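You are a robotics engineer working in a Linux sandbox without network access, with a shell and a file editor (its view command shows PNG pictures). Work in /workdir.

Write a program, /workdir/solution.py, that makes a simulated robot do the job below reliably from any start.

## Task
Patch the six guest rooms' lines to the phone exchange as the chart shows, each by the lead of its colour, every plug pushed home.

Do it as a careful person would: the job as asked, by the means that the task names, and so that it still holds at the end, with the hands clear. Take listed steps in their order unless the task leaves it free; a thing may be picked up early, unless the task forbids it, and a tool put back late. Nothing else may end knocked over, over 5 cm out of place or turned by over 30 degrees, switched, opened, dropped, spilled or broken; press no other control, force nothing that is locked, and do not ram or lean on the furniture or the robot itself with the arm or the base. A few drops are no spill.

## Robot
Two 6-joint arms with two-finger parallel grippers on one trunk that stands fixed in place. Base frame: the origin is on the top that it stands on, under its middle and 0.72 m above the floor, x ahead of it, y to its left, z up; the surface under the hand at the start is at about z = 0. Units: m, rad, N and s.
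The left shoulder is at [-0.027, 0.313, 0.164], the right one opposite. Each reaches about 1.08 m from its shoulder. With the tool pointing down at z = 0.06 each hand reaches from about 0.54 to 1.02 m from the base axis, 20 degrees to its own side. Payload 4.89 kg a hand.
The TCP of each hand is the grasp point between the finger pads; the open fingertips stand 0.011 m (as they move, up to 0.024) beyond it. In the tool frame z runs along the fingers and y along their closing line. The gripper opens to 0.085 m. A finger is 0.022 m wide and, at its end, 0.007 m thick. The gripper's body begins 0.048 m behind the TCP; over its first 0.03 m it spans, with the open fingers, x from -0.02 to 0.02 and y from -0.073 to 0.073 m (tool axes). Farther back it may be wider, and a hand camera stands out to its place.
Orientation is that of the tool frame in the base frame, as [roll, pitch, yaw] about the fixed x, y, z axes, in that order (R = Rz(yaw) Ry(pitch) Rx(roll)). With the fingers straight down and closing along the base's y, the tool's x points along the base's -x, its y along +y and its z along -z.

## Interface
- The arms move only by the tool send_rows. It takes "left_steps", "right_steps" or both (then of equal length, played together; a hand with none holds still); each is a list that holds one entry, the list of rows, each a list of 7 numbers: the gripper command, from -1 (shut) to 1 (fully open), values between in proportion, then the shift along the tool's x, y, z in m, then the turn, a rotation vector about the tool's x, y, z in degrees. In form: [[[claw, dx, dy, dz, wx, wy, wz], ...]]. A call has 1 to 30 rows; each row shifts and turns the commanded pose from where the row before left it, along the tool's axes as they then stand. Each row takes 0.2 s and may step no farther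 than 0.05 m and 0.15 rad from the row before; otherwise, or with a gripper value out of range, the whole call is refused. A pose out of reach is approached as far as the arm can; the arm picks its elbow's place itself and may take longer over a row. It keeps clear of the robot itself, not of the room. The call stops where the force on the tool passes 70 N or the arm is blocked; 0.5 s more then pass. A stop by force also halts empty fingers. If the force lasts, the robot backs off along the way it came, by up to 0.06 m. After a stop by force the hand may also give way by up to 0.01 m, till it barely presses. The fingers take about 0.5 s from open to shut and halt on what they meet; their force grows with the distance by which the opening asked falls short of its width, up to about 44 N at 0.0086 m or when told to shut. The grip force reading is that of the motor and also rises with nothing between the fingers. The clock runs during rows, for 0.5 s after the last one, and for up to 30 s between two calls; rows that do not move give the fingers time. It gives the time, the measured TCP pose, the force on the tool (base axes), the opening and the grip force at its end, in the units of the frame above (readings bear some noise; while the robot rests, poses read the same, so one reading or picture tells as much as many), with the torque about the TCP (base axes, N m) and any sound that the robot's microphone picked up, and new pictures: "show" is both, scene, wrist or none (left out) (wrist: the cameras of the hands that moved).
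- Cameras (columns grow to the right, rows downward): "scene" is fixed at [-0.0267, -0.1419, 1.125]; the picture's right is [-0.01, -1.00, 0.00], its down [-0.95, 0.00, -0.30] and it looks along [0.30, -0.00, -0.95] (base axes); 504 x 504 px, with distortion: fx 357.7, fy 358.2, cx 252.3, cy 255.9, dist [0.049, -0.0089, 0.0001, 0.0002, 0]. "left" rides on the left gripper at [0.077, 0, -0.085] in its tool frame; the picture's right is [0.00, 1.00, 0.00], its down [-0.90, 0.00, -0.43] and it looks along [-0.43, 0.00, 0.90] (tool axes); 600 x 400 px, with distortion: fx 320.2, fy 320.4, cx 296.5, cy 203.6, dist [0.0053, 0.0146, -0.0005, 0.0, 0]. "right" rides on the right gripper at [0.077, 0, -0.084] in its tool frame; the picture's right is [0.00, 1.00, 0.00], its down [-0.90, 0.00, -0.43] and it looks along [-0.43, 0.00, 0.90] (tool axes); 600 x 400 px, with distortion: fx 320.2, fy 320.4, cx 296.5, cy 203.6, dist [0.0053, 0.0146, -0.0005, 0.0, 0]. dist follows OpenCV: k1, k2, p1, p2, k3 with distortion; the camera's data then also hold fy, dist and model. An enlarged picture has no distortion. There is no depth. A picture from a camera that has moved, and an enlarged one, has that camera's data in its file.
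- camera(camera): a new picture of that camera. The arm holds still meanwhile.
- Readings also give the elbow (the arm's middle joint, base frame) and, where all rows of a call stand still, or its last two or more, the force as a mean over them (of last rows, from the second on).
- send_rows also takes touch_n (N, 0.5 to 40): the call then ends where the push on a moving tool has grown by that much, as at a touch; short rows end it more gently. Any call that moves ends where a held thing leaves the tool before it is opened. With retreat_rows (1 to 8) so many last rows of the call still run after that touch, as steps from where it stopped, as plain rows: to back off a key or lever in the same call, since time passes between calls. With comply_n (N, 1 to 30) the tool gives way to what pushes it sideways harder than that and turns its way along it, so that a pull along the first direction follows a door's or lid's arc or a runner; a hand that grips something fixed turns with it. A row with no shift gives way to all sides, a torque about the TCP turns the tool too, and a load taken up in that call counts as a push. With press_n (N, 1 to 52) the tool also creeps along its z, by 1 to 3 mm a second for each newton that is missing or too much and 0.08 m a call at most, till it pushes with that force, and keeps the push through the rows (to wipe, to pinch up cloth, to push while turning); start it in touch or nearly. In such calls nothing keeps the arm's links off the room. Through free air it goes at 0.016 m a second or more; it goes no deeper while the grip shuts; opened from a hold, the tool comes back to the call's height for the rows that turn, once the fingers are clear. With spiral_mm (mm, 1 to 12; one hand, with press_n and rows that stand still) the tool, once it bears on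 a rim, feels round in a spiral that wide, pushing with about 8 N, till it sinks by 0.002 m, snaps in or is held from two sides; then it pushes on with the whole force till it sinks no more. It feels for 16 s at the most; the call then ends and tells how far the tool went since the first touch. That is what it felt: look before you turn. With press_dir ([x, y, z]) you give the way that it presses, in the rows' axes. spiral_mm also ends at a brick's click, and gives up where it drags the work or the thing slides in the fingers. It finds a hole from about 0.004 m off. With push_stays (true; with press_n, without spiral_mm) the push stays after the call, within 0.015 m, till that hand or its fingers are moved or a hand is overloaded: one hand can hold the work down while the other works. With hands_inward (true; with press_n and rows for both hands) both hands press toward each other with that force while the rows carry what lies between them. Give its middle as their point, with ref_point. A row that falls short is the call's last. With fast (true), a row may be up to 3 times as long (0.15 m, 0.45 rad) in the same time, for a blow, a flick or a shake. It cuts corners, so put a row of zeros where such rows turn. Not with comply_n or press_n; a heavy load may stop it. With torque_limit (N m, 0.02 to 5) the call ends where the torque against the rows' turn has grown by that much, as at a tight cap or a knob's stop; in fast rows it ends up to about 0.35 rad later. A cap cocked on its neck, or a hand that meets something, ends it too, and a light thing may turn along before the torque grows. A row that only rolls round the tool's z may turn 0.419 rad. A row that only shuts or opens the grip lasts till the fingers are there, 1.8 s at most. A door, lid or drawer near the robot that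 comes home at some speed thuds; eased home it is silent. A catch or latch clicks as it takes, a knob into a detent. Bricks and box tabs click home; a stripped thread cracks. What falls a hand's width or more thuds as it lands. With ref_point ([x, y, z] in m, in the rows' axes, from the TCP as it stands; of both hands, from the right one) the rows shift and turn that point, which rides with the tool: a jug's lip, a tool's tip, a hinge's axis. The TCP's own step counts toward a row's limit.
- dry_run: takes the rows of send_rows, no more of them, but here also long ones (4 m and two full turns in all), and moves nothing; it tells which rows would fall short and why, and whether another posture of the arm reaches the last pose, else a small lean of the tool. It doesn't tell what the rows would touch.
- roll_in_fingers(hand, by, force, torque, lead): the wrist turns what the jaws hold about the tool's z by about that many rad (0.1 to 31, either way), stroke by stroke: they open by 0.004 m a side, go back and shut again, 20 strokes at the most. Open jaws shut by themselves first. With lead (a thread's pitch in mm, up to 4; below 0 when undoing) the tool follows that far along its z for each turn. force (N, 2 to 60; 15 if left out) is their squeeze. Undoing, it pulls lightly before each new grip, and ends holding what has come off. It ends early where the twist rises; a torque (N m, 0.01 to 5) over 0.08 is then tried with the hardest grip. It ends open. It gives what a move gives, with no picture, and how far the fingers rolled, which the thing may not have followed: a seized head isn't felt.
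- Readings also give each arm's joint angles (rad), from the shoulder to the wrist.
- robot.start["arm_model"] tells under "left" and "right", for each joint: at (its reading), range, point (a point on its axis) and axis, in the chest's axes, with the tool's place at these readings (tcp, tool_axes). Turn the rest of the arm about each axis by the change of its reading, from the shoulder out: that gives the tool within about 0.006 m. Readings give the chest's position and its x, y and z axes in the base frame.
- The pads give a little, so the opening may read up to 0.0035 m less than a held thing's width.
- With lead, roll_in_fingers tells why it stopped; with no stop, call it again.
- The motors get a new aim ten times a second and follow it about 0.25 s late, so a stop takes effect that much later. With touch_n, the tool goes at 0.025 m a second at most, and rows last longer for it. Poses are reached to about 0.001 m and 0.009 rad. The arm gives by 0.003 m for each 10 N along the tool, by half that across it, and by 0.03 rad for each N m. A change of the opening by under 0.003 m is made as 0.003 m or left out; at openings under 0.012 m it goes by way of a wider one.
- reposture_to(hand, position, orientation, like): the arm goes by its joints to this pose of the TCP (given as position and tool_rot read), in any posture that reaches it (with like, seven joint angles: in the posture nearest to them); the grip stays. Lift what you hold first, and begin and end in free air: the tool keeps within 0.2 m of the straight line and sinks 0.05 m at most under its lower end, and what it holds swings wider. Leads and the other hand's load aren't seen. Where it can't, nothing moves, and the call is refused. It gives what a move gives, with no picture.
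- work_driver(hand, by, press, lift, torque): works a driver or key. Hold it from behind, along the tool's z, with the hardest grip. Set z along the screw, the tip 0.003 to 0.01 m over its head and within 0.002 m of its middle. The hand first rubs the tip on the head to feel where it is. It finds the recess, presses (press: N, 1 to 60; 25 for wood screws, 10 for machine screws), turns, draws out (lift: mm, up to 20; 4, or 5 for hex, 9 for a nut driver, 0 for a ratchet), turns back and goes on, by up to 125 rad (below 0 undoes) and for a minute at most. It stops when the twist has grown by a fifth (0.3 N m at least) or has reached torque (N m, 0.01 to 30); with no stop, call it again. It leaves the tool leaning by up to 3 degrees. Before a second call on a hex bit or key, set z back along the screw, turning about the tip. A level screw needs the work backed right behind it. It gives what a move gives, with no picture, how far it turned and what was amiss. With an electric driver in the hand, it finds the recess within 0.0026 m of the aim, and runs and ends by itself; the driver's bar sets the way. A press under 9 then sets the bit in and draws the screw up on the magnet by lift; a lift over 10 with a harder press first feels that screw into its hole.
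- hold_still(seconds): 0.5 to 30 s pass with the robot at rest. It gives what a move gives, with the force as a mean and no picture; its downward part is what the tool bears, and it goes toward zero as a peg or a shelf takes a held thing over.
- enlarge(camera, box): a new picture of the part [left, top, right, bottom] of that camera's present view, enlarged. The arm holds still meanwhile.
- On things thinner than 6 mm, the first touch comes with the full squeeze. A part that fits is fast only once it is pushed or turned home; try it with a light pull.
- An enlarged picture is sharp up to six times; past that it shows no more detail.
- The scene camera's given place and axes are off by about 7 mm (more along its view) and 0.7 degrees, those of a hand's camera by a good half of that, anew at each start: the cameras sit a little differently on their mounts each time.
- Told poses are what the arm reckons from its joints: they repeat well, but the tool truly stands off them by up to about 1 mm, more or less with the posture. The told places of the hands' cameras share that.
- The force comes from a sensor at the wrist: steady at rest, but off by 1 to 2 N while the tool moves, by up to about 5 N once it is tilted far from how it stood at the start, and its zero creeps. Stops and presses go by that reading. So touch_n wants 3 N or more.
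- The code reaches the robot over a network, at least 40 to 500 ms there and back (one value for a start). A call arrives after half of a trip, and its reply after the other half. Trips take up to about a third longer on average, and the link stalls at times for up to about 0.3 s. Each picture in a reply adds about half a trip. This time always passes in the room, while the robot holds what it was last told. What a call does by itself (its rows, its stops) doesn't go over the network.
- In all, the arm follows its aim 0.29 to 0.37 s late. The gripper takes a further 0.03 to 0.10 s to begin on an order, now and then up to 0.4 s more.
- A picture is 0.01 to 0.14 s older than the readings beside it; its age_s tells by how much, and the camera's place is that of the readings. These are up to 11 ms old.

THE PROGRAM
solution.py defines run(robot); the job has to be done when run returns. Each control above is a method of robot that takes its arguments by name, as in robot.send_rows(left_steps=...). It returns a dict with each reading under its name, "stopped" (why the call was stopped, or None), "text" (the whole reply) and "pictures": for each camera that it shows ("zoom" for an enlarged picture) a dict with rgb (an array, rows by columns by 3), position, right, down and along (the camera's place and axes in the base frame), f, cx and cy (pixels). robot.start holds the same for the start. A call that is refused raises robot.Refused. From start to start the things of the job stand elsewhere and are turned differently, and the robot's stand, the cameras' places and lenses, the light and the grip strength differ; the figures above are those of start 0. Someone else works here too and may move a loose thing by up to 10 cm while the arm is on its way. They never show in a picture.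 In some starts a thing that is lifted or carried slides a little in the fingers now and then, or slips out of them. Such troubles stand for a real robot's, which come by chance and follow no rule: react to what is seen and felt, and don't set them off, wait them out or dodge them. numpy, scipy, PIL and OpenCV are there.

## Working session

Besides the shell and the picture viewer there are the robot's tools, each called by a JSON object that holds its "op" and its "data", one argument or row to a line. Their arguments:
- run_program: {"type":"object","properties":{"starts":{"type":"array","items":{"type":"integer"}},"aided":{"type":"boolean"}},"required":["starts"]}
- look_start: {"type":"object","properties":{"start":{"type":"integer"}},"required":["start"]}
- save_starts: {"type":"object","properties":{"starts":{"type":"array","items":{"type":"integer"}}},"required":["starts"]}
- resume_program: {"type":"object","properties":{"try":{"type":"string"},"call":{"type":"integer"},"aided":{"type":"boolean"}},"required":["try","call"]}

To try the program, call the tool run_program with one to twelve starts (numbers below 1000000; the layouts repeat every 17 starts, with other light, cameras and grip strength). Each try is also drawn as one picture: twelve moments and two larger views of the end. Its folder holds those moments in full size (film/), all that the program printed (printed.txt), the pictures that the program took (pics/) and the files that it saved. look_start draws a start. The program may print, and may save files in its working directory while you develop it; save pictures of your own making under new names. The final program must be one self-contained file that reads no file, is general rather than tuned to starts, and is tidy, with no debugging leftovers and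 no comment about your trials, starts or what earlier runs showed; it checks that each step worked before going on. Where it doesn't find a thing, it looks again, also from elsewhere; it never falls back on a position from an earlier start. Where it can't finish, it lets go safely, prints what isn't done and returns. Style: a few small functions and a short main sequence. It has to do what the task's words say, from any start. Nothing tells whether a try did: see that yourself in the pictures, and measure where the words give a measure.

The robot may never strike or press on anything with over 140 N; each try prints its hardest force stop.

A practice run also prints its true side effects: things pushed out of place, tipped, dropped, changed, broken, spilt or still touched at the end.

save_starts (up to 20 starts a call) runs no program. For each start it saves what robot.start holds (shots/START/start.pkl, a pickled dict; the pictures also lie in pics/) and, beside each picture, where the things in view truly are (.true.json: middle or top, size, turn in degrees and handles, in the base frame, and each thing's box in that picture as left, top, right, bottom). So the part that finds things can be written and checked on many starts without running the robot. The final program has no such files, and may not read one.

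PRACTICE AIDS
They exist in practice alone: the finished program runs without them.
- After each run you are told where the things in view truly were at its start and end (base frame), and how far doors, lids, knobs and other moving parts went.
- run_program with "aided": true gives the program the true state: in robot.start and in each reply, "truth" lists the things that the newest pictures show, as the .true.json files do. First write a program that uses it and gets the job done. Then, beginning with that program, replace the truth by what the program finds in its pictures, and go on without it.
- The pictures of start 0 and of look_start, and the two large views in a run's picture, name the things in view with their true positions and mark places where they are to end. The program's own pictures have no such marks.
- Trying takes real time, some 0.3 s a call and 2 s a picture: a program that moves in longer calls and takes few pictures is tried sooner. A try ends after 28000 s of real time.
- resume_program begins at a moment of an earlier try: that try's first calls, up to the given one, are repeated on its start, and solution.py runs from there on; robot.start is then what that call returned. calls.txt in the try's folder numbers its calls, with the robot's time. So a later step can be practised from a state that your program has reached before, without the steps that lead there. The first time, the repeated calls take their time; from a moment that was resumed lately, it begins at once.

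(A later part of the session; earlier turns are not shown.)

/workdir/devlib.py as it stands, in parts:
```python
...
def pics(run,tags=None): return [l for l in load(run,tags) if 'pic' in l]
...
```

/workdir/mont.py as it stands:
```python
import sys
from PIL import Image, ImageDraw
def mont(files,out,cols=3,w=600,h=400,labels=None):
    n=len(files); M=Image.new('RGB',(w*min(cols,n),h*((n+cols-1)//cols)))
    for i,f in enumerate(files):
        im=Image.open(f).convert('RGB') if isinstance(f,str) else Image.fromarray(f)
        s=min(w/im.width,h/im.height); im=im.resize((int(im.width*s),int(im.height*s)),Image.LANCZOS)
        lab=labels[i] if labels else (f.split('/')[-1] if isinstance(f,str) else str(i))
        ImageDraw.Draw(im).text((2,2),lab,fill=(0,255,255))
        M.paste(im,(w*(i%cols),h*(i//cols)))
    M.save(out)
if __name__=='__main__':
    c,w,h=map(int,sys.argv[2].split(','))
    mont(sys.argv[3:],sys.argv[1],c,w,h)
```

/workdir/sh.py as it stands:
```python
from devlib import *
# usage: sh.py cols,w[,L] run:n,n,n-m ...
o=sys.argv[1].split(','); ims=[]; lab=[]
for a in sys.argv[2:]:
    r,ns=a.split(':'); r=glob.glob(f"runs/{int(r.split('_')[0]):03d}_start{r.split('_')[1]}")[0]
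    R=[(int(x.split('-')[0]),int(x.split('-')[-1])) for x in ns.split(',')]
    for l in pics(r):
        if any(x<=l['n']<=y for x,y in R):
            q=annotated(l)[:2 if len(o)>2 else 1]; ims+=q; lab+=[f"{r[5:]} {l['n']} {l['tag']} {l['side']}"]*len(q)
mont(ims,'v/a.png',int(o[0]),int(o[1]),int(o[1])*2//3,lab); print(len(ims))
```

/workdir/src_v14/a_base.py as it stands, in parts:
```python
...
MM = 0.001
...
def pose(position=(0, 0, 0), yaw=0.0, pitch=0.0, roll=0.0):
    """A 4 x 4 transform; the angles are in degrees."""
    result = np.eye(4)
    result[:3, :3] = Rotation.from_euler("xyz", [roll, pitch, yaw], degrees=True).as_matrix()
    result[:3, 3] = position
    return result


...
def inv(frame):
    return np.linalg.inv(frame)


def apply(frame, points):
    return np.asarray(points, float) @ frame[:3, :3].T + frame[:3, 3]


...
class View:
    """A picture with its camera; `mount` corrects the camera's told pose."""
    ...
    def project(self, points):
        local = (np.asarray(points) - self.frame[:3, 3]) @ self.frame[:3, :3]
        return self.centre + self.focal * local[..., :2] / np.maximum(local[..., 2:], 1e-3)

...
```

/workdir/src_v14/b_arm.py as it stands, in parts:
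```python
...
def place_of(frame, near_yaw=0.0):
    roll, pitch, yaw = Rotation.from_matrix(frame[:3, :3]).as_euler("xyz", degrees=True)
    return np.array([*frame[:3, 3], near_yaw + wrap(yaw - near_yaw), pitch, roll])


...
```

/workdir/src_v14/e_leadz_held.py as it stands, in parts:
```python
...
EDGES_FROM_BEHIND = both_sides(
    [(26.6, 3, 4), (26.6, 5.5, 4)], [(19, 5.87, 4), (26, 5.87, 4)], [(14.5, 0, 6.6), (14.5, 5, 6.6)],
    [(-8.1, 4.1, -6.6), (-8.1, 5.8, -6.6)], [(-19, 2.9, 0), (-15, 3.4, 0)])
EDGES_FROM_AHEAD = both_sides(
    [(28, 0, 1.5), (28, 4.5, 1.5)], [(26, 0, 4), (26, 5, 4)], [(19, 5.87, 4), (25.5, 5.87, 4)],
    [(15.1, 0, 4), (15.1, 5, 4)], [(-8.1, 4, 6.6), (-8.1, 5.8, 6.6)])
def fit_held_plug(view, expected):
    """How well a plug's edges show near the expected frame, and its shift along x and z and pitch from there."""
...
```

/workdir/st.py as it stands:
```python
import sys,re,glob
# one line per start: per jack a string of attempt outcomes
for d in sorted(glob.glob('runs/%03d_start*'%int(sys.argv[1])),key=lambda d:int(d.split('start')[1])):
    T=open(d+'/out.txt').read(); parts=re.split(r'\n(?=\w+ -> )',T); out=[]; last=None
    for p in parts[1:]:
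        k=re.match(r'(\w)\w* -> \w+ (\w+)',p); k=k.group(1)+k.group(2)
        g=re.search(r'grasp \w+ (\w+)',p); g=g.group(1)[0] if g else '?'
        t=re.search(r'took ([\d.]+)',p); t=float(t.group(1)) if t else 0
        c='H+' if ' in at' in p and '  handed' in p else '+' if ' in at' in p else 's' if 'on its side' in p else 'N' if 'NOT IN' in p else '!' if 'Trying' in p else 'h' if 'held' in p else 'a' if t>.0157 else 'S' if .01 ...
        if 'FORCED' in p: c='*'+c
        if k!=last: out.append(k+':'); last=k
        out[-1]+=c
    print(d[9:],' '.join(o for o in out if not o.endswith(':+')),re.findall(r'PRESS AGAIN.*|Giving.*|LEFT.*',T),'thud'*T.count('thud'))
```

```bash
cd /workdir; python3 st.py 44 | cut -c1-400; python3 lg.py 44_385 | cut -c1-250 | head -50;  python3 lg.py 44_387 | cut -c1-250 | head -40
```

```text
start347  ['LEFT [] 548 1108.7'] 
start349  ['LEFT [] 539 991.2'] 
start350 r111:P+ ['LEFT [] 577 955.7'] 
start355 w115:h+ ['LEFT [] 560 990.9'] 
start356  ['LEFT [] 547 919.7'] 
start365 b114:P+ rB:CsH+ r111:P!+ ['LEFT [] 664 1121.7'] 
start368 b114:++ y112:++ g113:hsasH+ wF:!C+ ['LEFT [] 852 1590.6'] 
start369 yA:!CCsSa+ b114:C+ wF:C+ ['LEFT [] 732 1275.7'] 
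start370 yA:!+ r111:P+ gE:N+ ['LEFT [] 633 1059.4'] thudthudthud
start371 g113:CR+ ['LEFT [] 620 1149.4'] 
start385 b114:++ y112:++ r111:hhhahhhhhhRRhPhh r111:hhhhhhhhRhhhhRhhhhhhhh ["LEFT ['room 111'] 1606 4385.4"] 
start387 yA:NsPs!!!!!!!!!!!! b114:!!!!!!!!!!!!!!!! rB:!!!!!!!!!!!!!!!! wF:!!!!!!!!!!!!!!!! gE:!!!!!!!!!!!!!!!! ['Giving up: the right arm did not get out of the way.', "LEFT ['room 111', 'room 113', 'room 114', 'room 115', 'exchange A', 'exchange B', 'exchange C', 'exchange E', 'exchange F'] 7945 805.4"] 
== runs/044_start385
red>111@577 | right direct 0.78 [-41 -329 9] [123 -15 10] 0.02 | took 0.0152 25.6 | held -0.47 x 0.3 z 1.6 pitch -10.6 gap 0.0148 | lay 1.7 0 [127 -360 7] -24 TIPPED
red>111@606 | right direct 0.84 [103 -322 6] [137 -10 0] 0.026 | took 0.0148 25.8 | held 0.09 x 5.0 z 3.1 pitch 15.6 gap 0.0148 | lay 6.2 0 [4 -287 7] -63 TIPPED
red>111@632 | right direct 0.89 [2 -278 8] [114 -20 0] 0.026 | took 0.0148 26.1 | held -0.13 x 7.7 z 9.2 pitch 19.1 gap 0.0148 | lay 2.9 0 [131 -371 7] -46 TIPPED
red>111@658 | right direct 0.68 [106 -349 8] [141 -22 0] 0.026 | took 0.0204 25.5 | rock -22 0.0196 | lay 2.8 0 [37 -319 7] -49 TIPPED
red>111@678 | right direct 0.89 [46 -303 8] [126 -22 0] 0.026 | took 0.0148 25.9 | held 0.05 x 7.5 z 8.3 pitch 14.7 gap 0.0148 | lay 8.8 0 [-9 -297 7] -74 TIPPED
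red>111@704 | right direct 0.85 [-6 -295 10] [108 -22 11] 0.02 | took 0.0148 25.1 | held -0.87 x 7.7 z 10.0 pitch 17.6 gap 0.0148 | lay 2.8 0 [135 -351 7] -38 TIPPED
red>111@731 | right direct 0.79 [100 -313 8] [137 -22 0] 0.026 | took 0.0148 26.1 | held -0.10 x 8.8 z 9.1 pitch 18.0 gap 0.0148 | lay 7.1 0 [31 -305 7] -63 TIPPED
red>111@758 | right direct 0.90 [24 -295 8] [124 -22 0] 0.026 | took 0.0148 25.9 | held -0.31 x 9.1 z 10.2 pitch 20.5 gap 0.0148 | lay 0.7 0 [152 -352 7] -36 TIPPED
red>111@783 | right direct 0.78 [119 -320 8] [143 -22 0] 0.026 | took 0.0152 25.8 | held -0.72 x 1.8 z -6.2 pitch 3.0 gap 0.0148 | lay 2.7 0 [31 -330 7] -67 TIPPED
red>111@807 | right direct 0.89 [26 -321 8] [118 -20 0] 0.026 | took 0.0148 26.1 | held -0.60 x 8.6 z 9.6 pitch 20.6 gap 0.0148 | lay 9.8 0 [-8 -302 7] -72 TIPPED
red>111@832 | right relay 0.87 [1 -315 7] [-73 7 0] 0.026 | took 0.0148 26.2 | lay 0.4 0 [60 -331 7] -53
red>111@850 | right relay 0.88 [52 -319 7] [-54 -5 0] 0.026 | took 0.0148 26.2 | lay 1.4 0 [75 -351 7] -54
red>111@875 | right direct 0.89 [68 -337 8] [122 -22 0] 0.026 | took 0.0148 25.8 | held -0.67 x 8.1 z -0.3 pitch -2.0 gap 0.0148 | lay 1.8 0 [135 -345 7] -38 TIPPED
red>111@898 | right pin 0.90 [138 -346 7] [-49 0 0] 0.026 | took 0.0116 25.4 | lay 2.2 0 [64 -354 7] -79
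red>111@915 | right direct 0.88 [54 -337 7] [113 -17 0] 0.026 | took 0.0148 25.9 | held -0.90 x 7.9 z 10.5 pitch 22.2 gap 0.0148 | lay 7.9 0 [34 -290 7] -67 TIPPED
red>111@944 | right direct 0.86 [25 -281 8] [124 -22 0] 0.026 | took 0.0148 25.9 | held -0.51 x 8.3 z 10.6 pitch 20.8 gap 0.0148 | lay 2.1 0 [140 -379 7] -46 TIPPED
red>111@1027 | right direct 0.90 [100 -316 7] [129 -15 0] 0.026 | took 0.0148 25.6 | held -0.68 x 9.0 z 10.6 pitch 23.8 gap 0.0148 | lay 1.0 0 [85 -381 7] -71 TIPPED
red>111@1050 | right direct 0.88 [17 -273 8] [126 -22 0] 0.026 | took 0.0148 25.7 | held -0.48 x 8.9 z 10.8 pitch 20.0 gap 0.0148 | lay 3.9 0 [-15 -300 7] -74 TIPPED
red>111@1073 | right direct 0.82 [-16 -290 10] [102 -22 11] 0.02 | took 0.0148 25.8 | held -1.16 x 5.8 z 8.8 pitch 13.0 gap 0.0148 | lay 2.0 0 [71 -437 7] -64 TIPPED
red>111@1101 | right direct 0.89 [34 -331 8] [126 -22 0] 0.026 | took 0.0148 26.1 | held -0.08 x 7.4 z 9.9 pitch 18.7 gap 0.0148 | lay 1.7 0 [58 -293 7] -34 TIPPED
red>111@1127 | right direct 0.90 [48 -284 8] [141 -22 0] 0.026 | took 0.0148 25.7 | held -0.17 x 7.9 z 9.7 pitch 19.8 gap 0.0148 | lay 8.2 0 [-7 -293 7] -59 TIPPED
red>111@1154 | right direct 0.84 [-6 -286 8] [114 -22 0] 0.026 | took 0.0148 25.8 | held -1.43 x -2.0 z 4.4 pitch -6.6 gap 0.0148 | lay 1.3 0 [80 -386 7] -56 TIPPED
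red>111@1177 | right direct 0.89 [17 -286 7] [137 -15 0] 0.026 | took 0.0148 26.0 | held -0.65 x 8.0 z 9.5 pitch 24.3 gap 0.0148 | lay 4.2 0 [-38 -292 7] -63 TIPPED
red>111@1200 | right direct 0.84 [-38 -280 10] [100 -22 11] 0.02 | took 0.0148 25.7 | held -0.96 x 8.5 z 5.8 pitch 7.7 gap 0.0148 | lay 1.9 0 [93 -428 7] -56 TIPPED
red>111@1227 | right relay 0.89 [46 -345 7] [-54 -5 0] 0.026 | took 0.0148 26.0 | lay 0.7 0 [92 -329 7] -34
red>111@1252 | right direct 0.90 [79 -313 8] [137 -22 0] 0.026 | took 0.0148 25.1 | held -0.76 x 8.4 z -0.1 pitch -2.4 gap 0.0148 | lay 2.6 0 [39 -332 7] -63 TIPPED
red>111@1276 | right direct 0.90 [25 -316 7] [126 -17 0] 0.026 | took 0.0148 25.9 | held -1.41 x 0.0 z 6.3 pitch -10.0 gap 0.0148 | lay 9.4 0 [-11 -302 7] -64 TIPPED
red>111@1299 | right direct 0.88 [-10 -298 6] [112 -11 0] 0.026 | took 0.0148 25.6 | held -1.12 x 2.0 z -2.5 pitch 0.8 gap 0.0148 | lay 0.8 0 [72 -401 7] -58 TIPPED | !! 1320 touch 
red>111@1322 | right direct 0.89 [29 -311 7] [126 -13 0] 0.026 | took 0.0148 25.8 | held -0.58 x 7.1 z 9.3 pitch 25.0 gap 0.0148 | lay 6.6 0 [-7 -297 7] -64 TIPPED
red>111@1347 | left relay 0.82 [2 -308 7] [-68 -5 0] 0.026 | took 0.0148 25.6 | lay 0.7 0 [88 -351 7] -48
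red>111@1370 | right direct 0.88 [41 -291 8] [131 -22 0] 0.026 | took 0.0148 26.1 | held -0.61 x 9.1 z 10.6 pitch 20.1 gap 0.0148 | lay 0.6 0 [125 -389 7] -49 TIPPED
red>111@1396 | right direct 0.81 [64 -289 8] [141 -22 0] 0.026 | took 0.0152 25.4 | held -0.57 x -1.9 z -0.1 pitch -4.3 gap 0.0148 | lay 2.7 0 [52 -340 7] -59 TIPPED
red>111@1441 | right direct 0.90 [35 -317 7] [126 -15 0] 0.026 | took 0.0148 25.6 | held -0.56 x 8.1 z 9.5 pitch 25.0 gap 0.0148 | lay 0.4 0 [112 -368 7] -44 TIPPED
red>111@1464 | right direct 0.87 [80 -317 8] [126 -22 0] 0.026 | took 0.0148 25.9 | held -1.53 x 0.0 z 6.0 pitch -1.3 gap 0.0148 | lay 10.9 -20 [-7 -301 7] -84 TIPPED
red>111@1493 | right direct 0.85 [-14 -295 7] [115 -18 -0] 0.026 | took 0.0148 26.0 | held -1.51 x 6.0 z 9.5 pitch 21.9 gap 0.0148 | lay 1.3 0 [95 -428 7] -55 TIPPED
red>111@1516 | right direct 0.86 [57 -341 8] [120 -22 0] 0.026 | took 0.0148 26.1 | held -1.34 x -2.1 z 5.1 pitch -8.0 gap 0.0148 | lay 2.7 0 [41 -314 7] -60 TIPPED
red>111@1539 | right direct 0.89 [31 -305 9] [126 -14 10] 0.02 | took 0.0148 25.8 | held -0.70 x 7.5 z 10.0 pitch 23.0 gap 0.0148 | lay 8.4 0 [-5 -293 7] -61 TIPPED
red>111@1562 | right direct 0.80 [-10 -287 8] [118 -22 0] 0.026 | took 0.0148 25.8 | held -1.34 x 4.8 z 1.8 pitch 0.0 gap 0.0148 | lay 1.3 0 [94 -397 7] -52 TIPPED | Not done: no plug is home in 111 | LEFT ['111'] 1606 4385.4
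== runs/044_start387
yellow>A@294 | left direct 0.94 [-12 409 7] [45 7 -0] 0.026 | took 0.0149 28.7 | held -0.02 x 3.2 z -6.9 pitch -13.0 gap 0.0149 | NOT IN | lay 0.9 0 [91 512 7] 45 TIPPED | !! 366 touch 
yellow>A@368 | left direct 0.67 [60 459 7] [107 0 0] 0.026 | took 0.0195 28.2 | rock 22 0.0139 | T: the plug lies on its side.
yellow>A@387 | left pin 0.67 [60 488 7] [92 0 0] 0.026 | took 0.0076 28.3 | !! 405 touch | NOT HANDED | !! 415 touch | NOT HANDED | !! 425 touch | NOT HANDED | lay 3.1 20 [-33 381 7] 142 TIPPED
yellow>A@435 | right direct 0.66 [-30 380 7] [107 0 0] 0.026 | took 0.0201 28.9 | rock 22 0.0139 | T: the plug lies on its side.
yellow>A@453 | T: the right arm did not get out of the way.
yellow>A@531 | T: the right arm did not get out of the way.
yellow>A@609 | T: the right arm did not get out of the way.
yellow>A@687 | T: the right arm did not get out of the way.
yellow>A@765 | T: the right arm did not get out of the way.
yellow>A@843 | T: the right arm did not get out of the way.
yellow>A@921 | T: the right arm did not get out of the way.
yellow>A@999 | T: the right arm did not get out of the way.
yellow>A@1077 | T: the right arm did not get out of the way.
yellow>A@1155 | T: the right arm did not get out of the way.
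yellow>A@1233 | T: the right arm did not get out of the way.
yellow>A@1311 | T: the right arm did not get out of the way.
blue>114@1389 | T: the right arm did not get out of the way.
blue>114@1467 | T: the right arm did not get out of the way.
blue>114@1545 | T: the right arm did not get out of the way.
blue>114@1623 | T: the right arm did not get out of the way.
blue>114@1701 | T: the right arm did not get out of the way.
blue>114@1779 | T: the right arm did not get out of the way.
blue>114@1857 | T: the right arm did not get out of the way.
blue>114@1935 | T: the right arm did not get out of the way.
blue>114@2013 | T: the right arm did not get out of the way.
blue>114@2091 | T: the right arm did not get out of the way.
blue>114@2169 | T: the right arm did not get out of the way.
blue>114@2247 | T: the right arm did not get out of the way.
blue>114@2325 | T: the right arm did not get out of the way.
blue>114@2403 | T: the right arm did not get out of the way.
blue>114@2481 | T: the right arm did not get out of the way.
blue>114@2559 | T: the right arm did not get out of the way.
red>B@2637 | T: the right arm did not get out of the way.
red>B@2743 | T: the right arm did not get out of the way.
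red>B@2849 | T: the right arm did not get out of the way.
red>B@2955 | T: the right arm did not get out of the way.
red>B@3061 | T: the right arm did not get out of the way.
red>B@3167 | T: the right arm did not get out of the way.
red>B@3273 | T: the right arm did not get out of the way.
```

```bash
cd /workdir && python3 sh.py 5,390 44_385:550-760
```

```text
23
```

View /workdir/v/a.png

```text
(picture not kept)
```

```bash
cd /workdir && cat src/e_leadz_held.py; sed -n 1,199p src/e_leads.py; cat devlib.py
```

```text
# ---------------------------------------------------------------- seeing a plug in the fingers

def both_sides(*edges):
    return [np.multiply(edge, [1, side, 1]) for edge in edges for side in (1, -1)]


EDGES_FROM_BEHIND = both_sides(
    [(26.6, 3, 4), (26.6, 5.5, 4)], [(19, 5.87, 4), (26, 5.87, 4)], [(14.5, 0, 6.6), (14.5, 5, 6.6)],
    [(-8.1, 4.1, -6.6), (-8.1, 5.8, -6.6)], [(-19, 2.9, 0), (-15, 3.4, 0)])
EDGES_FROM_AHEAD = both_sides(
    [(28, 0, 1.5), (28, 4.5, 1.5)], [(26, 0, 4), (26, 5, 4)], [(19, 5.87, 4), (25.5, 5.87, 4)],
    [(15.1, 0, 4), (15.1, 5, 4)], [(-8.1, 4, 6.6), (-8.1, 5.8, 6.6)])


def fit_held_plug(view, expected):
    """How well a plug's edges show near the expected frame, and its shift along x and z and pitch from there."""
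    ends = np.array(EDGES_FROM_BEHIND if (inv(expected) @ view.frame)[0, 3] < 0 else EDGES_FROM_AHEAD) * MM
    x, y, z = np.linspace(ends[:, 0], ends[:, 1], 8).T
    lengthwise = ends[:, 0, 0] != ends[:, 1, 0]

    def contrast(moves, blur):
        dx, dy, dz, pitch = (moves * [MM, MM, MM, np.pi / 180]).T[..., None, None]
        points = [dx + x * np.cos(pitch) + z * np.sin(pitch), dy + y, dz + z * np.cos(pitch) - x * np.sin(pitch)]
        pixels = view.project(apply(expected, np.stack(points, -1))).reshape(len(moves), -1, 2)
        slopes = np.gradient(cv2.GaussianBlur(np.sqrt(view.rgb), (0, 0), blur) * blur, axis=(0, 1))
        down, across = (np.linalg.norm(sample(slope, pixels).reshape(-1, *x.shape, 3).mean(2), axis=2)
                        for slope in slopes)
        return np.log(0.03 + np.where(lengthwise, across, down)).mean(1)

    def search(around, steps, counts, blur):
        tries = grid(*[step * np.arange(-count, count + 1) for step, count in zip(steps, counts)]).reshape(-1, 4)
        moves = around + tries
        scores = contrast(moves, blur) - 0.1 * np.linalg.norm(moves / [3, 2, 3, 6], axis=1)
        return scores.max(), moves[scores.argmax()]

    _, move = search(0, (0.5, 1, 1, 2), (14, 1, 7, 10), 3.5)
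    _, move = search(move, (0.25, 0.2, 0.5, 0.7), (12, 3, 6, 5), 1.8)
    score, move = search(move, (0.1, 0.1, 0.2, 0.3), (12, 2, 5, 5), 1.3)
    return score, move[0] * MM, move[2] * MM, move[3]


# ---------------------------------------------------------------- seeing the leads

def block(xs, ys, zs):
    return grid(xs, ys, zs).reshape(-1, 3)


class Solid:
    """A convex obstacle; a coloured one could be mistaken for a lead."""

    def __init__(self, corners, coloured=True):
        hull = ConvexHull(corners)
        self.planes, self.coloured = hull.equations, coloured
        self.points = np.linspace(corners[hull.simplices], corners[np.roll(hull.simplices, 1, 1)], 12).reshape(-1, 3)

    def distance(self, points):
        return (points @ self.planes[:, :3].T + self.planes[:, 3]).max(-1)


def box_solid(box):
    return Solid(apply(box, block([0, BOX_DEPTH], [-BOX_WIDTH / 2 - MM, BOX_WIDTH / 2 + MM], [0, BOX_HEIGHT])), False)


def chart_solid(chart):
    """The chart with a margin above and the space behind it."""
    sides = [-CHART_WIDTH / 2 - 4 * MM, CHART_WIDTH / 2 + 4 * MM]
    sheet = apply(SHEET, block([-4 * MM, CHART_LENGTH + 0.02], sides, [0]))
    return Solid(apply(chart, [*sheet, *block([CHART_DEPTH], sides, [0, sheet[:, 2].max()])]))


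def link_solid(start, end, radius):
    ball = block(*[[-1, -0.4, 0.4, 1]] * 3)
    ball = radius * ball / np.linalg.norm(ball, axis=1, keepdims=True)
    return Solid(np.vstack([start + ball, end + ball]))


def fill_hull(image, pixels, value):
    hull = cv2.convexHull(np.round(np.clip(pixels, -2e4, 2e4) * 16).astype(np.int32))
    return cv2.fillConvexPoly(image, hull, value, cv2.LINE_8, 4)


def ring(x, radius):
    angles = np.radians(np.arange(0, 360, 30))
    return np.column_stack([np.full(12, x), radius * np.cos(angles), radius * np.sin(angles)])


# A plug's frame lies on its axis where the fingers hold it; x points to its nose.
NOSE_TIP, NOSE_WIDTH, HOME, PLUG_LEVEL = 27.5 * MM, 11.8 * MM, 13 * MM, 7 * MM
BODY = np.vstack([block([-9.3, 14.5], [-7.5, 7.5], [-6, 6]), block([-8.3, 13.5], [-6.5, 6.5], [-7, 7])]) * MM
NOSE = block([14.5, 27.5], [-5.9, 5.9], [-4, 4]) * MM
BOOT = np.vstack([ring(-9, 4.2), ring(-20, 2.8)]) * MM
STUB = np.vstack([ring(-20, 1.8), ring(-28, 1.8)]) * MM

# Tints are log(red / green) and log(green / blue), less those of the table.
COLOURS = list(INKS)
RED, YELLOW, GREEN, BLUE, PURPLE, WHITE, CARTON, BARE, HIDDEN = range(9)
TINTS = {(0.8, -0.08): RED, (0.48, -0.16): RED, (0.02, 0.7): YELLOW, (-0.65, 0.28): GREEN, (-0.45, 0.08): GREEN,
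         (-0.45, -0.7): BLUE, (0.33, -0.78): PURPLE, (0.25, -0.55): PURPLE, (0.15, 0.31): CARTON,
         (0, 0): BARE, (0.05, 0.12): BARE, (-0.1, -0.2): BARE, (-0.42, -0.32): BARE}


def tints(rgb):
    return -np.diff(np.log(rgb + 10), axis=-1)


class Sight:
    """A view in which each pixel is labelled as a lead's colour, carton, bare or hidden."""

    def __init__(self, view, table_tint, solids):
        self.view, self.scale = view, view.focal[0] / view.frame[2, 3]
        rgb = cv2.GaussianBlur(view.rgb, (0, 0), 0.8)
        nearest = cdist((tints(rgb) - table_tint).reshape(-1, 2), list(TINTS)).argmin(1)
        self.labels = np.uint8(list(TINTS.values()))[nearest].reshape(rgb.shape[:2])
        self.mark_hidden(solids)
        self.mark_white(rgb)
        self.mark_cartons()
        self.plugs = [plug for colour in range(len(COLOURS)) for plug in self.find_plugs(colour)]

    def disc(self, width):
        return cv2.getStructuringElement(cv2.MORPH_ELLIPSE, (int(width * self.scale) | 1,) * 2)

    def mark_hidden(self, solids):
        for solid in solids:
            ahead = solid.points[apply(inv(self.view.frame), solid.points)[:, 2] > 0.02]
            if len(ahead):
                covered = fill_hull(0 * self.labels, self.view.project(ahead), 1) > 0
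                self.labels[covered & (solid.coloured | (self.labels >= WHITE))] = HIDDEN

    def mark_white(self, rgb):
        plain = (self.labels == BARE) & ~ndimage.binary_dilation(self.labels < WHITE, iterations=3)
        whiteness = self.whiteness(rgb, plain) * plain
        blue = rgb[..., 2]
        bright = (whiteness > np.where(blue > 235, 0.2, 0.36)) & (blue > np.percentile(blue, 40))
        self.labels[ndimage.binary_propagation(bright, mask=whiteness > 0.2)] = WHITE

    def mark_cartons(self):
        """Keep only the large patches of carton colour, and fill their outlines."""
        brown = self.labels == CARTON
        cores, rims = (cv2.morphologyEx(np.uint8(brown), cv2.MORPH_OPEN, self.disc(width)) for width in (0.02, 0.004))
        cartons = rims & cv2.dilate(cores, self.disc(0.03))
        self.labels[brown] = BARE
        for outline in cv2.findContours(cartons, cv2.RETR_EXTERNAL, cv2.CHAIN_APPROX_SIMPLE)[0]:
            self.labels[(fill_hull(0 * cartons, outline[:, 0], 1) > 0) & (self.labels >= WHITE)] = CARTON

    def whiteness(self, rgb, plain):
        """How much brighter and less tan each pixel is than the plain pixels around it."""
        value = np.log(rgb + 10) @ np.float32([-0.6, 0, 1])
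        step = max(1, int(2.5 * MM * self.scale))
        nearest = ndimage.distance_transform_edt(~plain[::step, ::step], return_indices=True)[1]
        around = ndimage.median_filter(value[::step, ::step][tuple(nearest)], 25, mode="nearest")
        return value - cv2.resize(around, value.shape[::-1])

    def label_at(self, points):
        pixels = np.clip(np.round(self.view.project(points)), 0, self.view.size - 1).astype(int)
        return np.where(self.view.shows(points), self.labels[pixels[..., 1], pixels[..., 0]], HIDDEN)

    def missing_cord(self, colour, frame):
        """The share of the stretch behind a plug in which no thin cord shows."""
        behind = self.label_at(apply(frame, grid(np.arange(-42, -25, 4), np.arange(-14, 15), [-2])[:, :, 0] * MM))
        widths = np.sum(behind == colour, axis=1)
        excused = np.any(behind == HIDDEN, axis=1) & (colour != WHITE)
        return np.mean((widths > 9) + (widths == 0) * np.where(excused, 0.4, 1))

    def fit_plug(self, colour, spot, yaws=range(0, 360, 15)):
        """The plug outline that best covers the colour near a spot: score and frame."""
        cell, half, room = 0.6 * MM, 62, 20
        steps = np.arange(-half - room, half + room + 1) * cell
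        area = spot + grid(steps, steps, [0])[:, :, 0]
        labels = self.label_at(area)
        evidence = np.float32(np.where(labels == colour, 1, np.where(labels < BARE, 0, -1)))
        evidence[labels == HIDDEN] = -0.3

        def match(yaw):
            frame = pose(spot, yaw)
            body, boot, stub, nose = [
                fill_hull(np.zeros((2 * half + 1,) * 2, np.uint8), half + (self.view.at_height(
                    self.view.project(apply(frame, part)), spot[2]) - spot)[:, 1::-1] / cell, 1)
                for part in (BODY, BOOT, STUB, NOSE)]
            inside = body | boot | stub
            halo = (cv2.dilate(body | boot, np.ones((11, 11))) > inside) * np.where(nose, colour != WHITE, 1)
            template = np.float32(inside / inside.sum() - halo / halo.sum()) / 2
            score, at = peak(cv2.matchTemplate(evidence, template, cv2.TM_CCORR))
            frame = shift(*(at - room) * cell) @ frame
            return score - 0.3 * self.missing_cord(colour, frame), yaw, frame

        best = max(map(match, yaws), key=lambda item: item[0])
        best = max(map(match, best[1] + np.arange(-10, 11, 2)), key=lambda item: item[0])
        return Plug(colour, best[2], best[0], self)

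    def find_plugs(self, colour):
        """Whatever looks at all like a plug of this colour."""
        cover = cv2.GaussianBlur(np.float32(self.labels == colour), (0, 0), 4 * MM * self.scale)
        blobs, count = ndimage.label((cover > 0.55) & (cover == cv2.dilate(cover, self.disc(0.012))))
        found = [self.fit_plug(colour, self.view.at_height((column, row), PLUG_LEVEL))
                 for row, column in ndimage.maximum_position(cover, blobs, range(1, count + 1))]
        found += [self.fit_plug(colour, apply(plug.frame, (0, side * 0.02, 0))) for plug in found for side in (1, -1)
                  if plug.score > 0.5 and self.label_at(apply(plug.frame, (0, side * 0.016, 0))) == colour]
        return [plug for plug in found if plug.score > 0.35
                and not any(other.score > plug.score and apart(plug.frame, other.frame) < 0.012 for other in found)]

    def find_cord(self, colour):
        """Frames on the table wherever a lead's cord runs straight, with x along it."""
        points = self.view.at_height(np.argwhere(self.labels == colour)[::2, ::-1], 2 * MM)[:, :2]
        for point in points[np.unique(np.round(points / 0.012), axis=0, return_index=True)[1]]:
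            near = points[np.linalg.norm(points - point, axis=1) < 0.014]
            spreads, axes = np.linalg.eigh(np.cov(near.T, bias=True))
            if (0.7 * MM) ** 2 < spreads[0] < (1.9 * MM) ** 2 and spreads[1] > (7 * MM) ** 2:
                yield pose((*near.mean(0), 0), np.degrees(np.arctan2(axes[1, 1], axes[0, 1])))

    def breaks(self, colour):
        """How often a lead passes under another one; white, which fades beside any colour, counts half."""
        mask = np.uint8(self.labels == colour)
        pieces, _ = ndimage.label(mask, np.ones((3, 3)))
        long = [max(mask[area].shape) > 0.02 * self.scale for area in ndimage.find_objects(pieces)]
        mask = np.uint8([False, *long])[pieces]
        others = cv2.dilate(np.uint8((self.labels <= WHITE) & (self.labels != colour)), self.disc(0.005))
        joined, _ = ndimage.label(mask | cv2.dilate(mask, self.disc(0.016)) & others, np.ones((3, 3)))
        return (sum(long) - len(np.unique(joined[mask > 0]))) / (2 if colour == WHITE else 1)


@dataclass(eq=False)
class Plug:
    colour: int
    frame: np.ndarray
    score: float
    sight: Sight

    def in_view(self):
        return bool(self.sight.view.shows(apply(self.frame, [*BODY, *BOOT])).all())

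    @property
    def is_clear(self):
        return bool(self.score > 0.58 and self.in_view)

    def solid(self):
        return Solid(apply(self.frame, [*NOSE, *BODY, *BOOT]))
import glob,pickle,sys,time,re
for f in sorted(glob.glob('/workdir/src/[a-z]_*.py')): exec(compile(open(f).read(),f,'exec'))
from mont import mont
np.set_printoptions(precision=2,suppress=True,linewidth=220)
def load(run,tags=None):
    out=[]
    for name in sorted(glob.glob((run if '/' in run else 'runs/'+run)+'/log*.pkl')):
        f=open(name,'rb')
        while True:
            try: l=pickle.load(f)
            except EOFError: break
            if 'pic' in l:
                if tags and not l['tag'].startswith(tags): continue
                l['pic']['rgb']=cv2.imdecode(l['pic']['rgb'],1)
            elif out and out[-1]['n']==l['n']:
                l.pop('tag'); out[-1].update(l); continue
            else: continue
            out.append(l)
    return out
def pics(run,tags=None): return [l for l in load(run,tags) if 'pic' in l]
def show(L,out='v/a.png',cols=5,w=390): mont([l['pic']['rgb'] for l in L],out,cols,w,w*2//3,[f"{l['n']} {l['side']} {l['tag']}" for l in L])
PAL=np.array([(255,0,0),(255,220,0),(0,200,0),(0,80,255),(170,0,220),(255,255,255),(160,90,20),(70,70,70),(0,0,0)],np.uint8)
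def draw_plug(im,v,F,col=(0,255,255)):
    for part in (BODY,NOSE,BOOT):
        cv2.polylines(im,[cv2.convexHull(np.round(v.project(apply(F,part))*16).astype(np.int32))],True,col,1,cv2.LINE_AA,4)
def sight_of(l):
    sol=[]
    for pl,pt,*c in l['solids']:
        q=Solid.__new__(Solid); q.planes,q.points,q.coloured=pl,pt.astype(float),(c[0] if c else len(sol)>1); sol.append(q)
    return Sight(View(l['pic'],l['mount']),l['tint'],sol)
def annotated(l):
    if l['tag'] not in('survey','hover') or l['tint'] is None: return [l['pic']['rgb']]
    S=sight_of(l); im=S.view.rgb.astype(np.uint8)
    for p in S.plugs:
        draw_plug(im,S.view,p.frame); cv2.putText(im,f'{COLOURS[p.colour][0]}{p.score:.2f}',tuple(S.view.project(p.frame[:3,3]).astype(int)+15),0,.6,(0,255,255),2)
    return [im,PAL[S.labels]]
_so=sight_of
def sight_of(l):
    sol=[]
    for pl,pt,*c in l['solids']:
        q=Solid.__new__(Solid); q.planes,q.points,q.coloured=pl,pt.astype(float),(c[0] if c else len(sol)>1); sol.append(q)
    if sum(not q.coloured for q in sol)<3:
        class A: gap=l['state'][l['side']+'_finger_gap']; frame=l['hand']
        sol+=[*CAMERA_POLE,*finger_solids(A)]
    return Sight(View(l['pic'],l['mount']),l['tint'],sol)
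def desk_at(run,n):
    """Desk rebuilt from a log at picture n (dry runs always pass)."""
    L=pics(run); l=[x for x in L if x['n']>=n and 'solids' in x][0]
    st=pickle.load(open('shots/0/start.pkl','rb'))
    class Fake:
        Refused=KeyError; start=st; tag=''; n=0; state={'time':0}
        def camera(s,camera): return {'pictures':{camera:st['pictures'][camera]}}
        def dry_run(s,**k): return {'text':''}
        def note(s,**k): pass
    desk=Desk(Fake())
    for a in desk.arms: a.boxes=l['boxes']; a.reply=l['state']; a.table_tint=l['tint']; a.aim=a.place_for(a.frame)
    desk.middle=l['boxes'][0]@shift(y=-BOX_SPACING/2); desk.solids=[]
    for pl,pt,c in l['solids'][:3]:
        q=Solid.__new__(Solid); q.planes,q.points,q.coloured=pl,pt.astype(float),c; desk.solids.append(q)
    arm=desk.arms[l['side']=='right']; desk.working={arm}; arm.gap=l['state'][l['side']+'_finger_gap']
    desk.wanted={Jack(b,k):c for c,ks in enumerate([(0,1),(1,0),(2,4),(3,2),(5,3),(4,5)]) for b,k in enumerate(ks)}
    T=open('runs/'+run+'/out.txt').read()
    for m in re.finditer(r"reach (\w+) (\[.*\])",T):
        for j,s in zip(ALL_JACKS,eval(m.group(2))): desk.hands[j]+=[(desk.arms[m.group(1)=='right'],JACK_GRIPS[int(i)]) for i in s]
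    for p in re.split(r'\n(?=\w+ -> )',T)[1:]:
        m=re.match(r'\w+ -> (\w+ \w+)  call (\d+)',p)
        if int(m.group(2))<l['n']-12 and ' in at' in p: desk.seat([j for j in ALL_JACKS if str(j)==m.group(1)][0])
    S=sight_of(l); desk.overview=S
    return desk,S,l
```

```bash
cd /workdir && cat > hv.py <<'E'
from devlib import *
def overlay(l,fit=None):
    v=View(l['pic'],l['mount']); E=l['hand']@inv(l['grip']); im=v.rgb.astype(np.uint8).copy()
    s,x,z,p=fit or fit_held_plug(v,E)
    ends=np.array(EDGES_FROM_BEHIND if (inv(E)@v.frame)[0,3]<0 else EDGES_FROM_AHEAD)*MM
    for F,c in ((E,(0,255,0)),(E@pose((x,0,z),pitch=p),(0,255,255))):
        for e in ends:
            q=np.round(v.project(apply(F,e))*16).astype(int); cv2.line(im,tuple(q[0]),tuple(q[1]),c,1,cv2.LINE_AA,4)
    return im,f"{l['n']} s{s:.2f} x{x/MM:.1f} z{z/MM:.1f} p{p:.1f} lean {place_of(l['grip'])[4]:.0f}"
if __name__=='__main__':
    R=[]
    for a in sys.argv[2:]:
        r,ns=a.split(':'); r=f"runs/{int(r.split('_')[0]):03d}_start{r.split('_')[1]}"; x,y=map(int,ns.split('-'))
        R+=[overlay(l) for l in pics(r,'held') if x<=l['n']<=y]
    c,w=map(int,sys.argv[1].split(',')); mont([r[0] for r in R],'v/a.png',c,w,w*2//3,[r[1] for r in R])
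E
python3 hv.py 3,600 44_385:590-700 43_351:830-860 44_368:700-790 44_387:300-340 43_343:335-360
```

```text
(no output)
```

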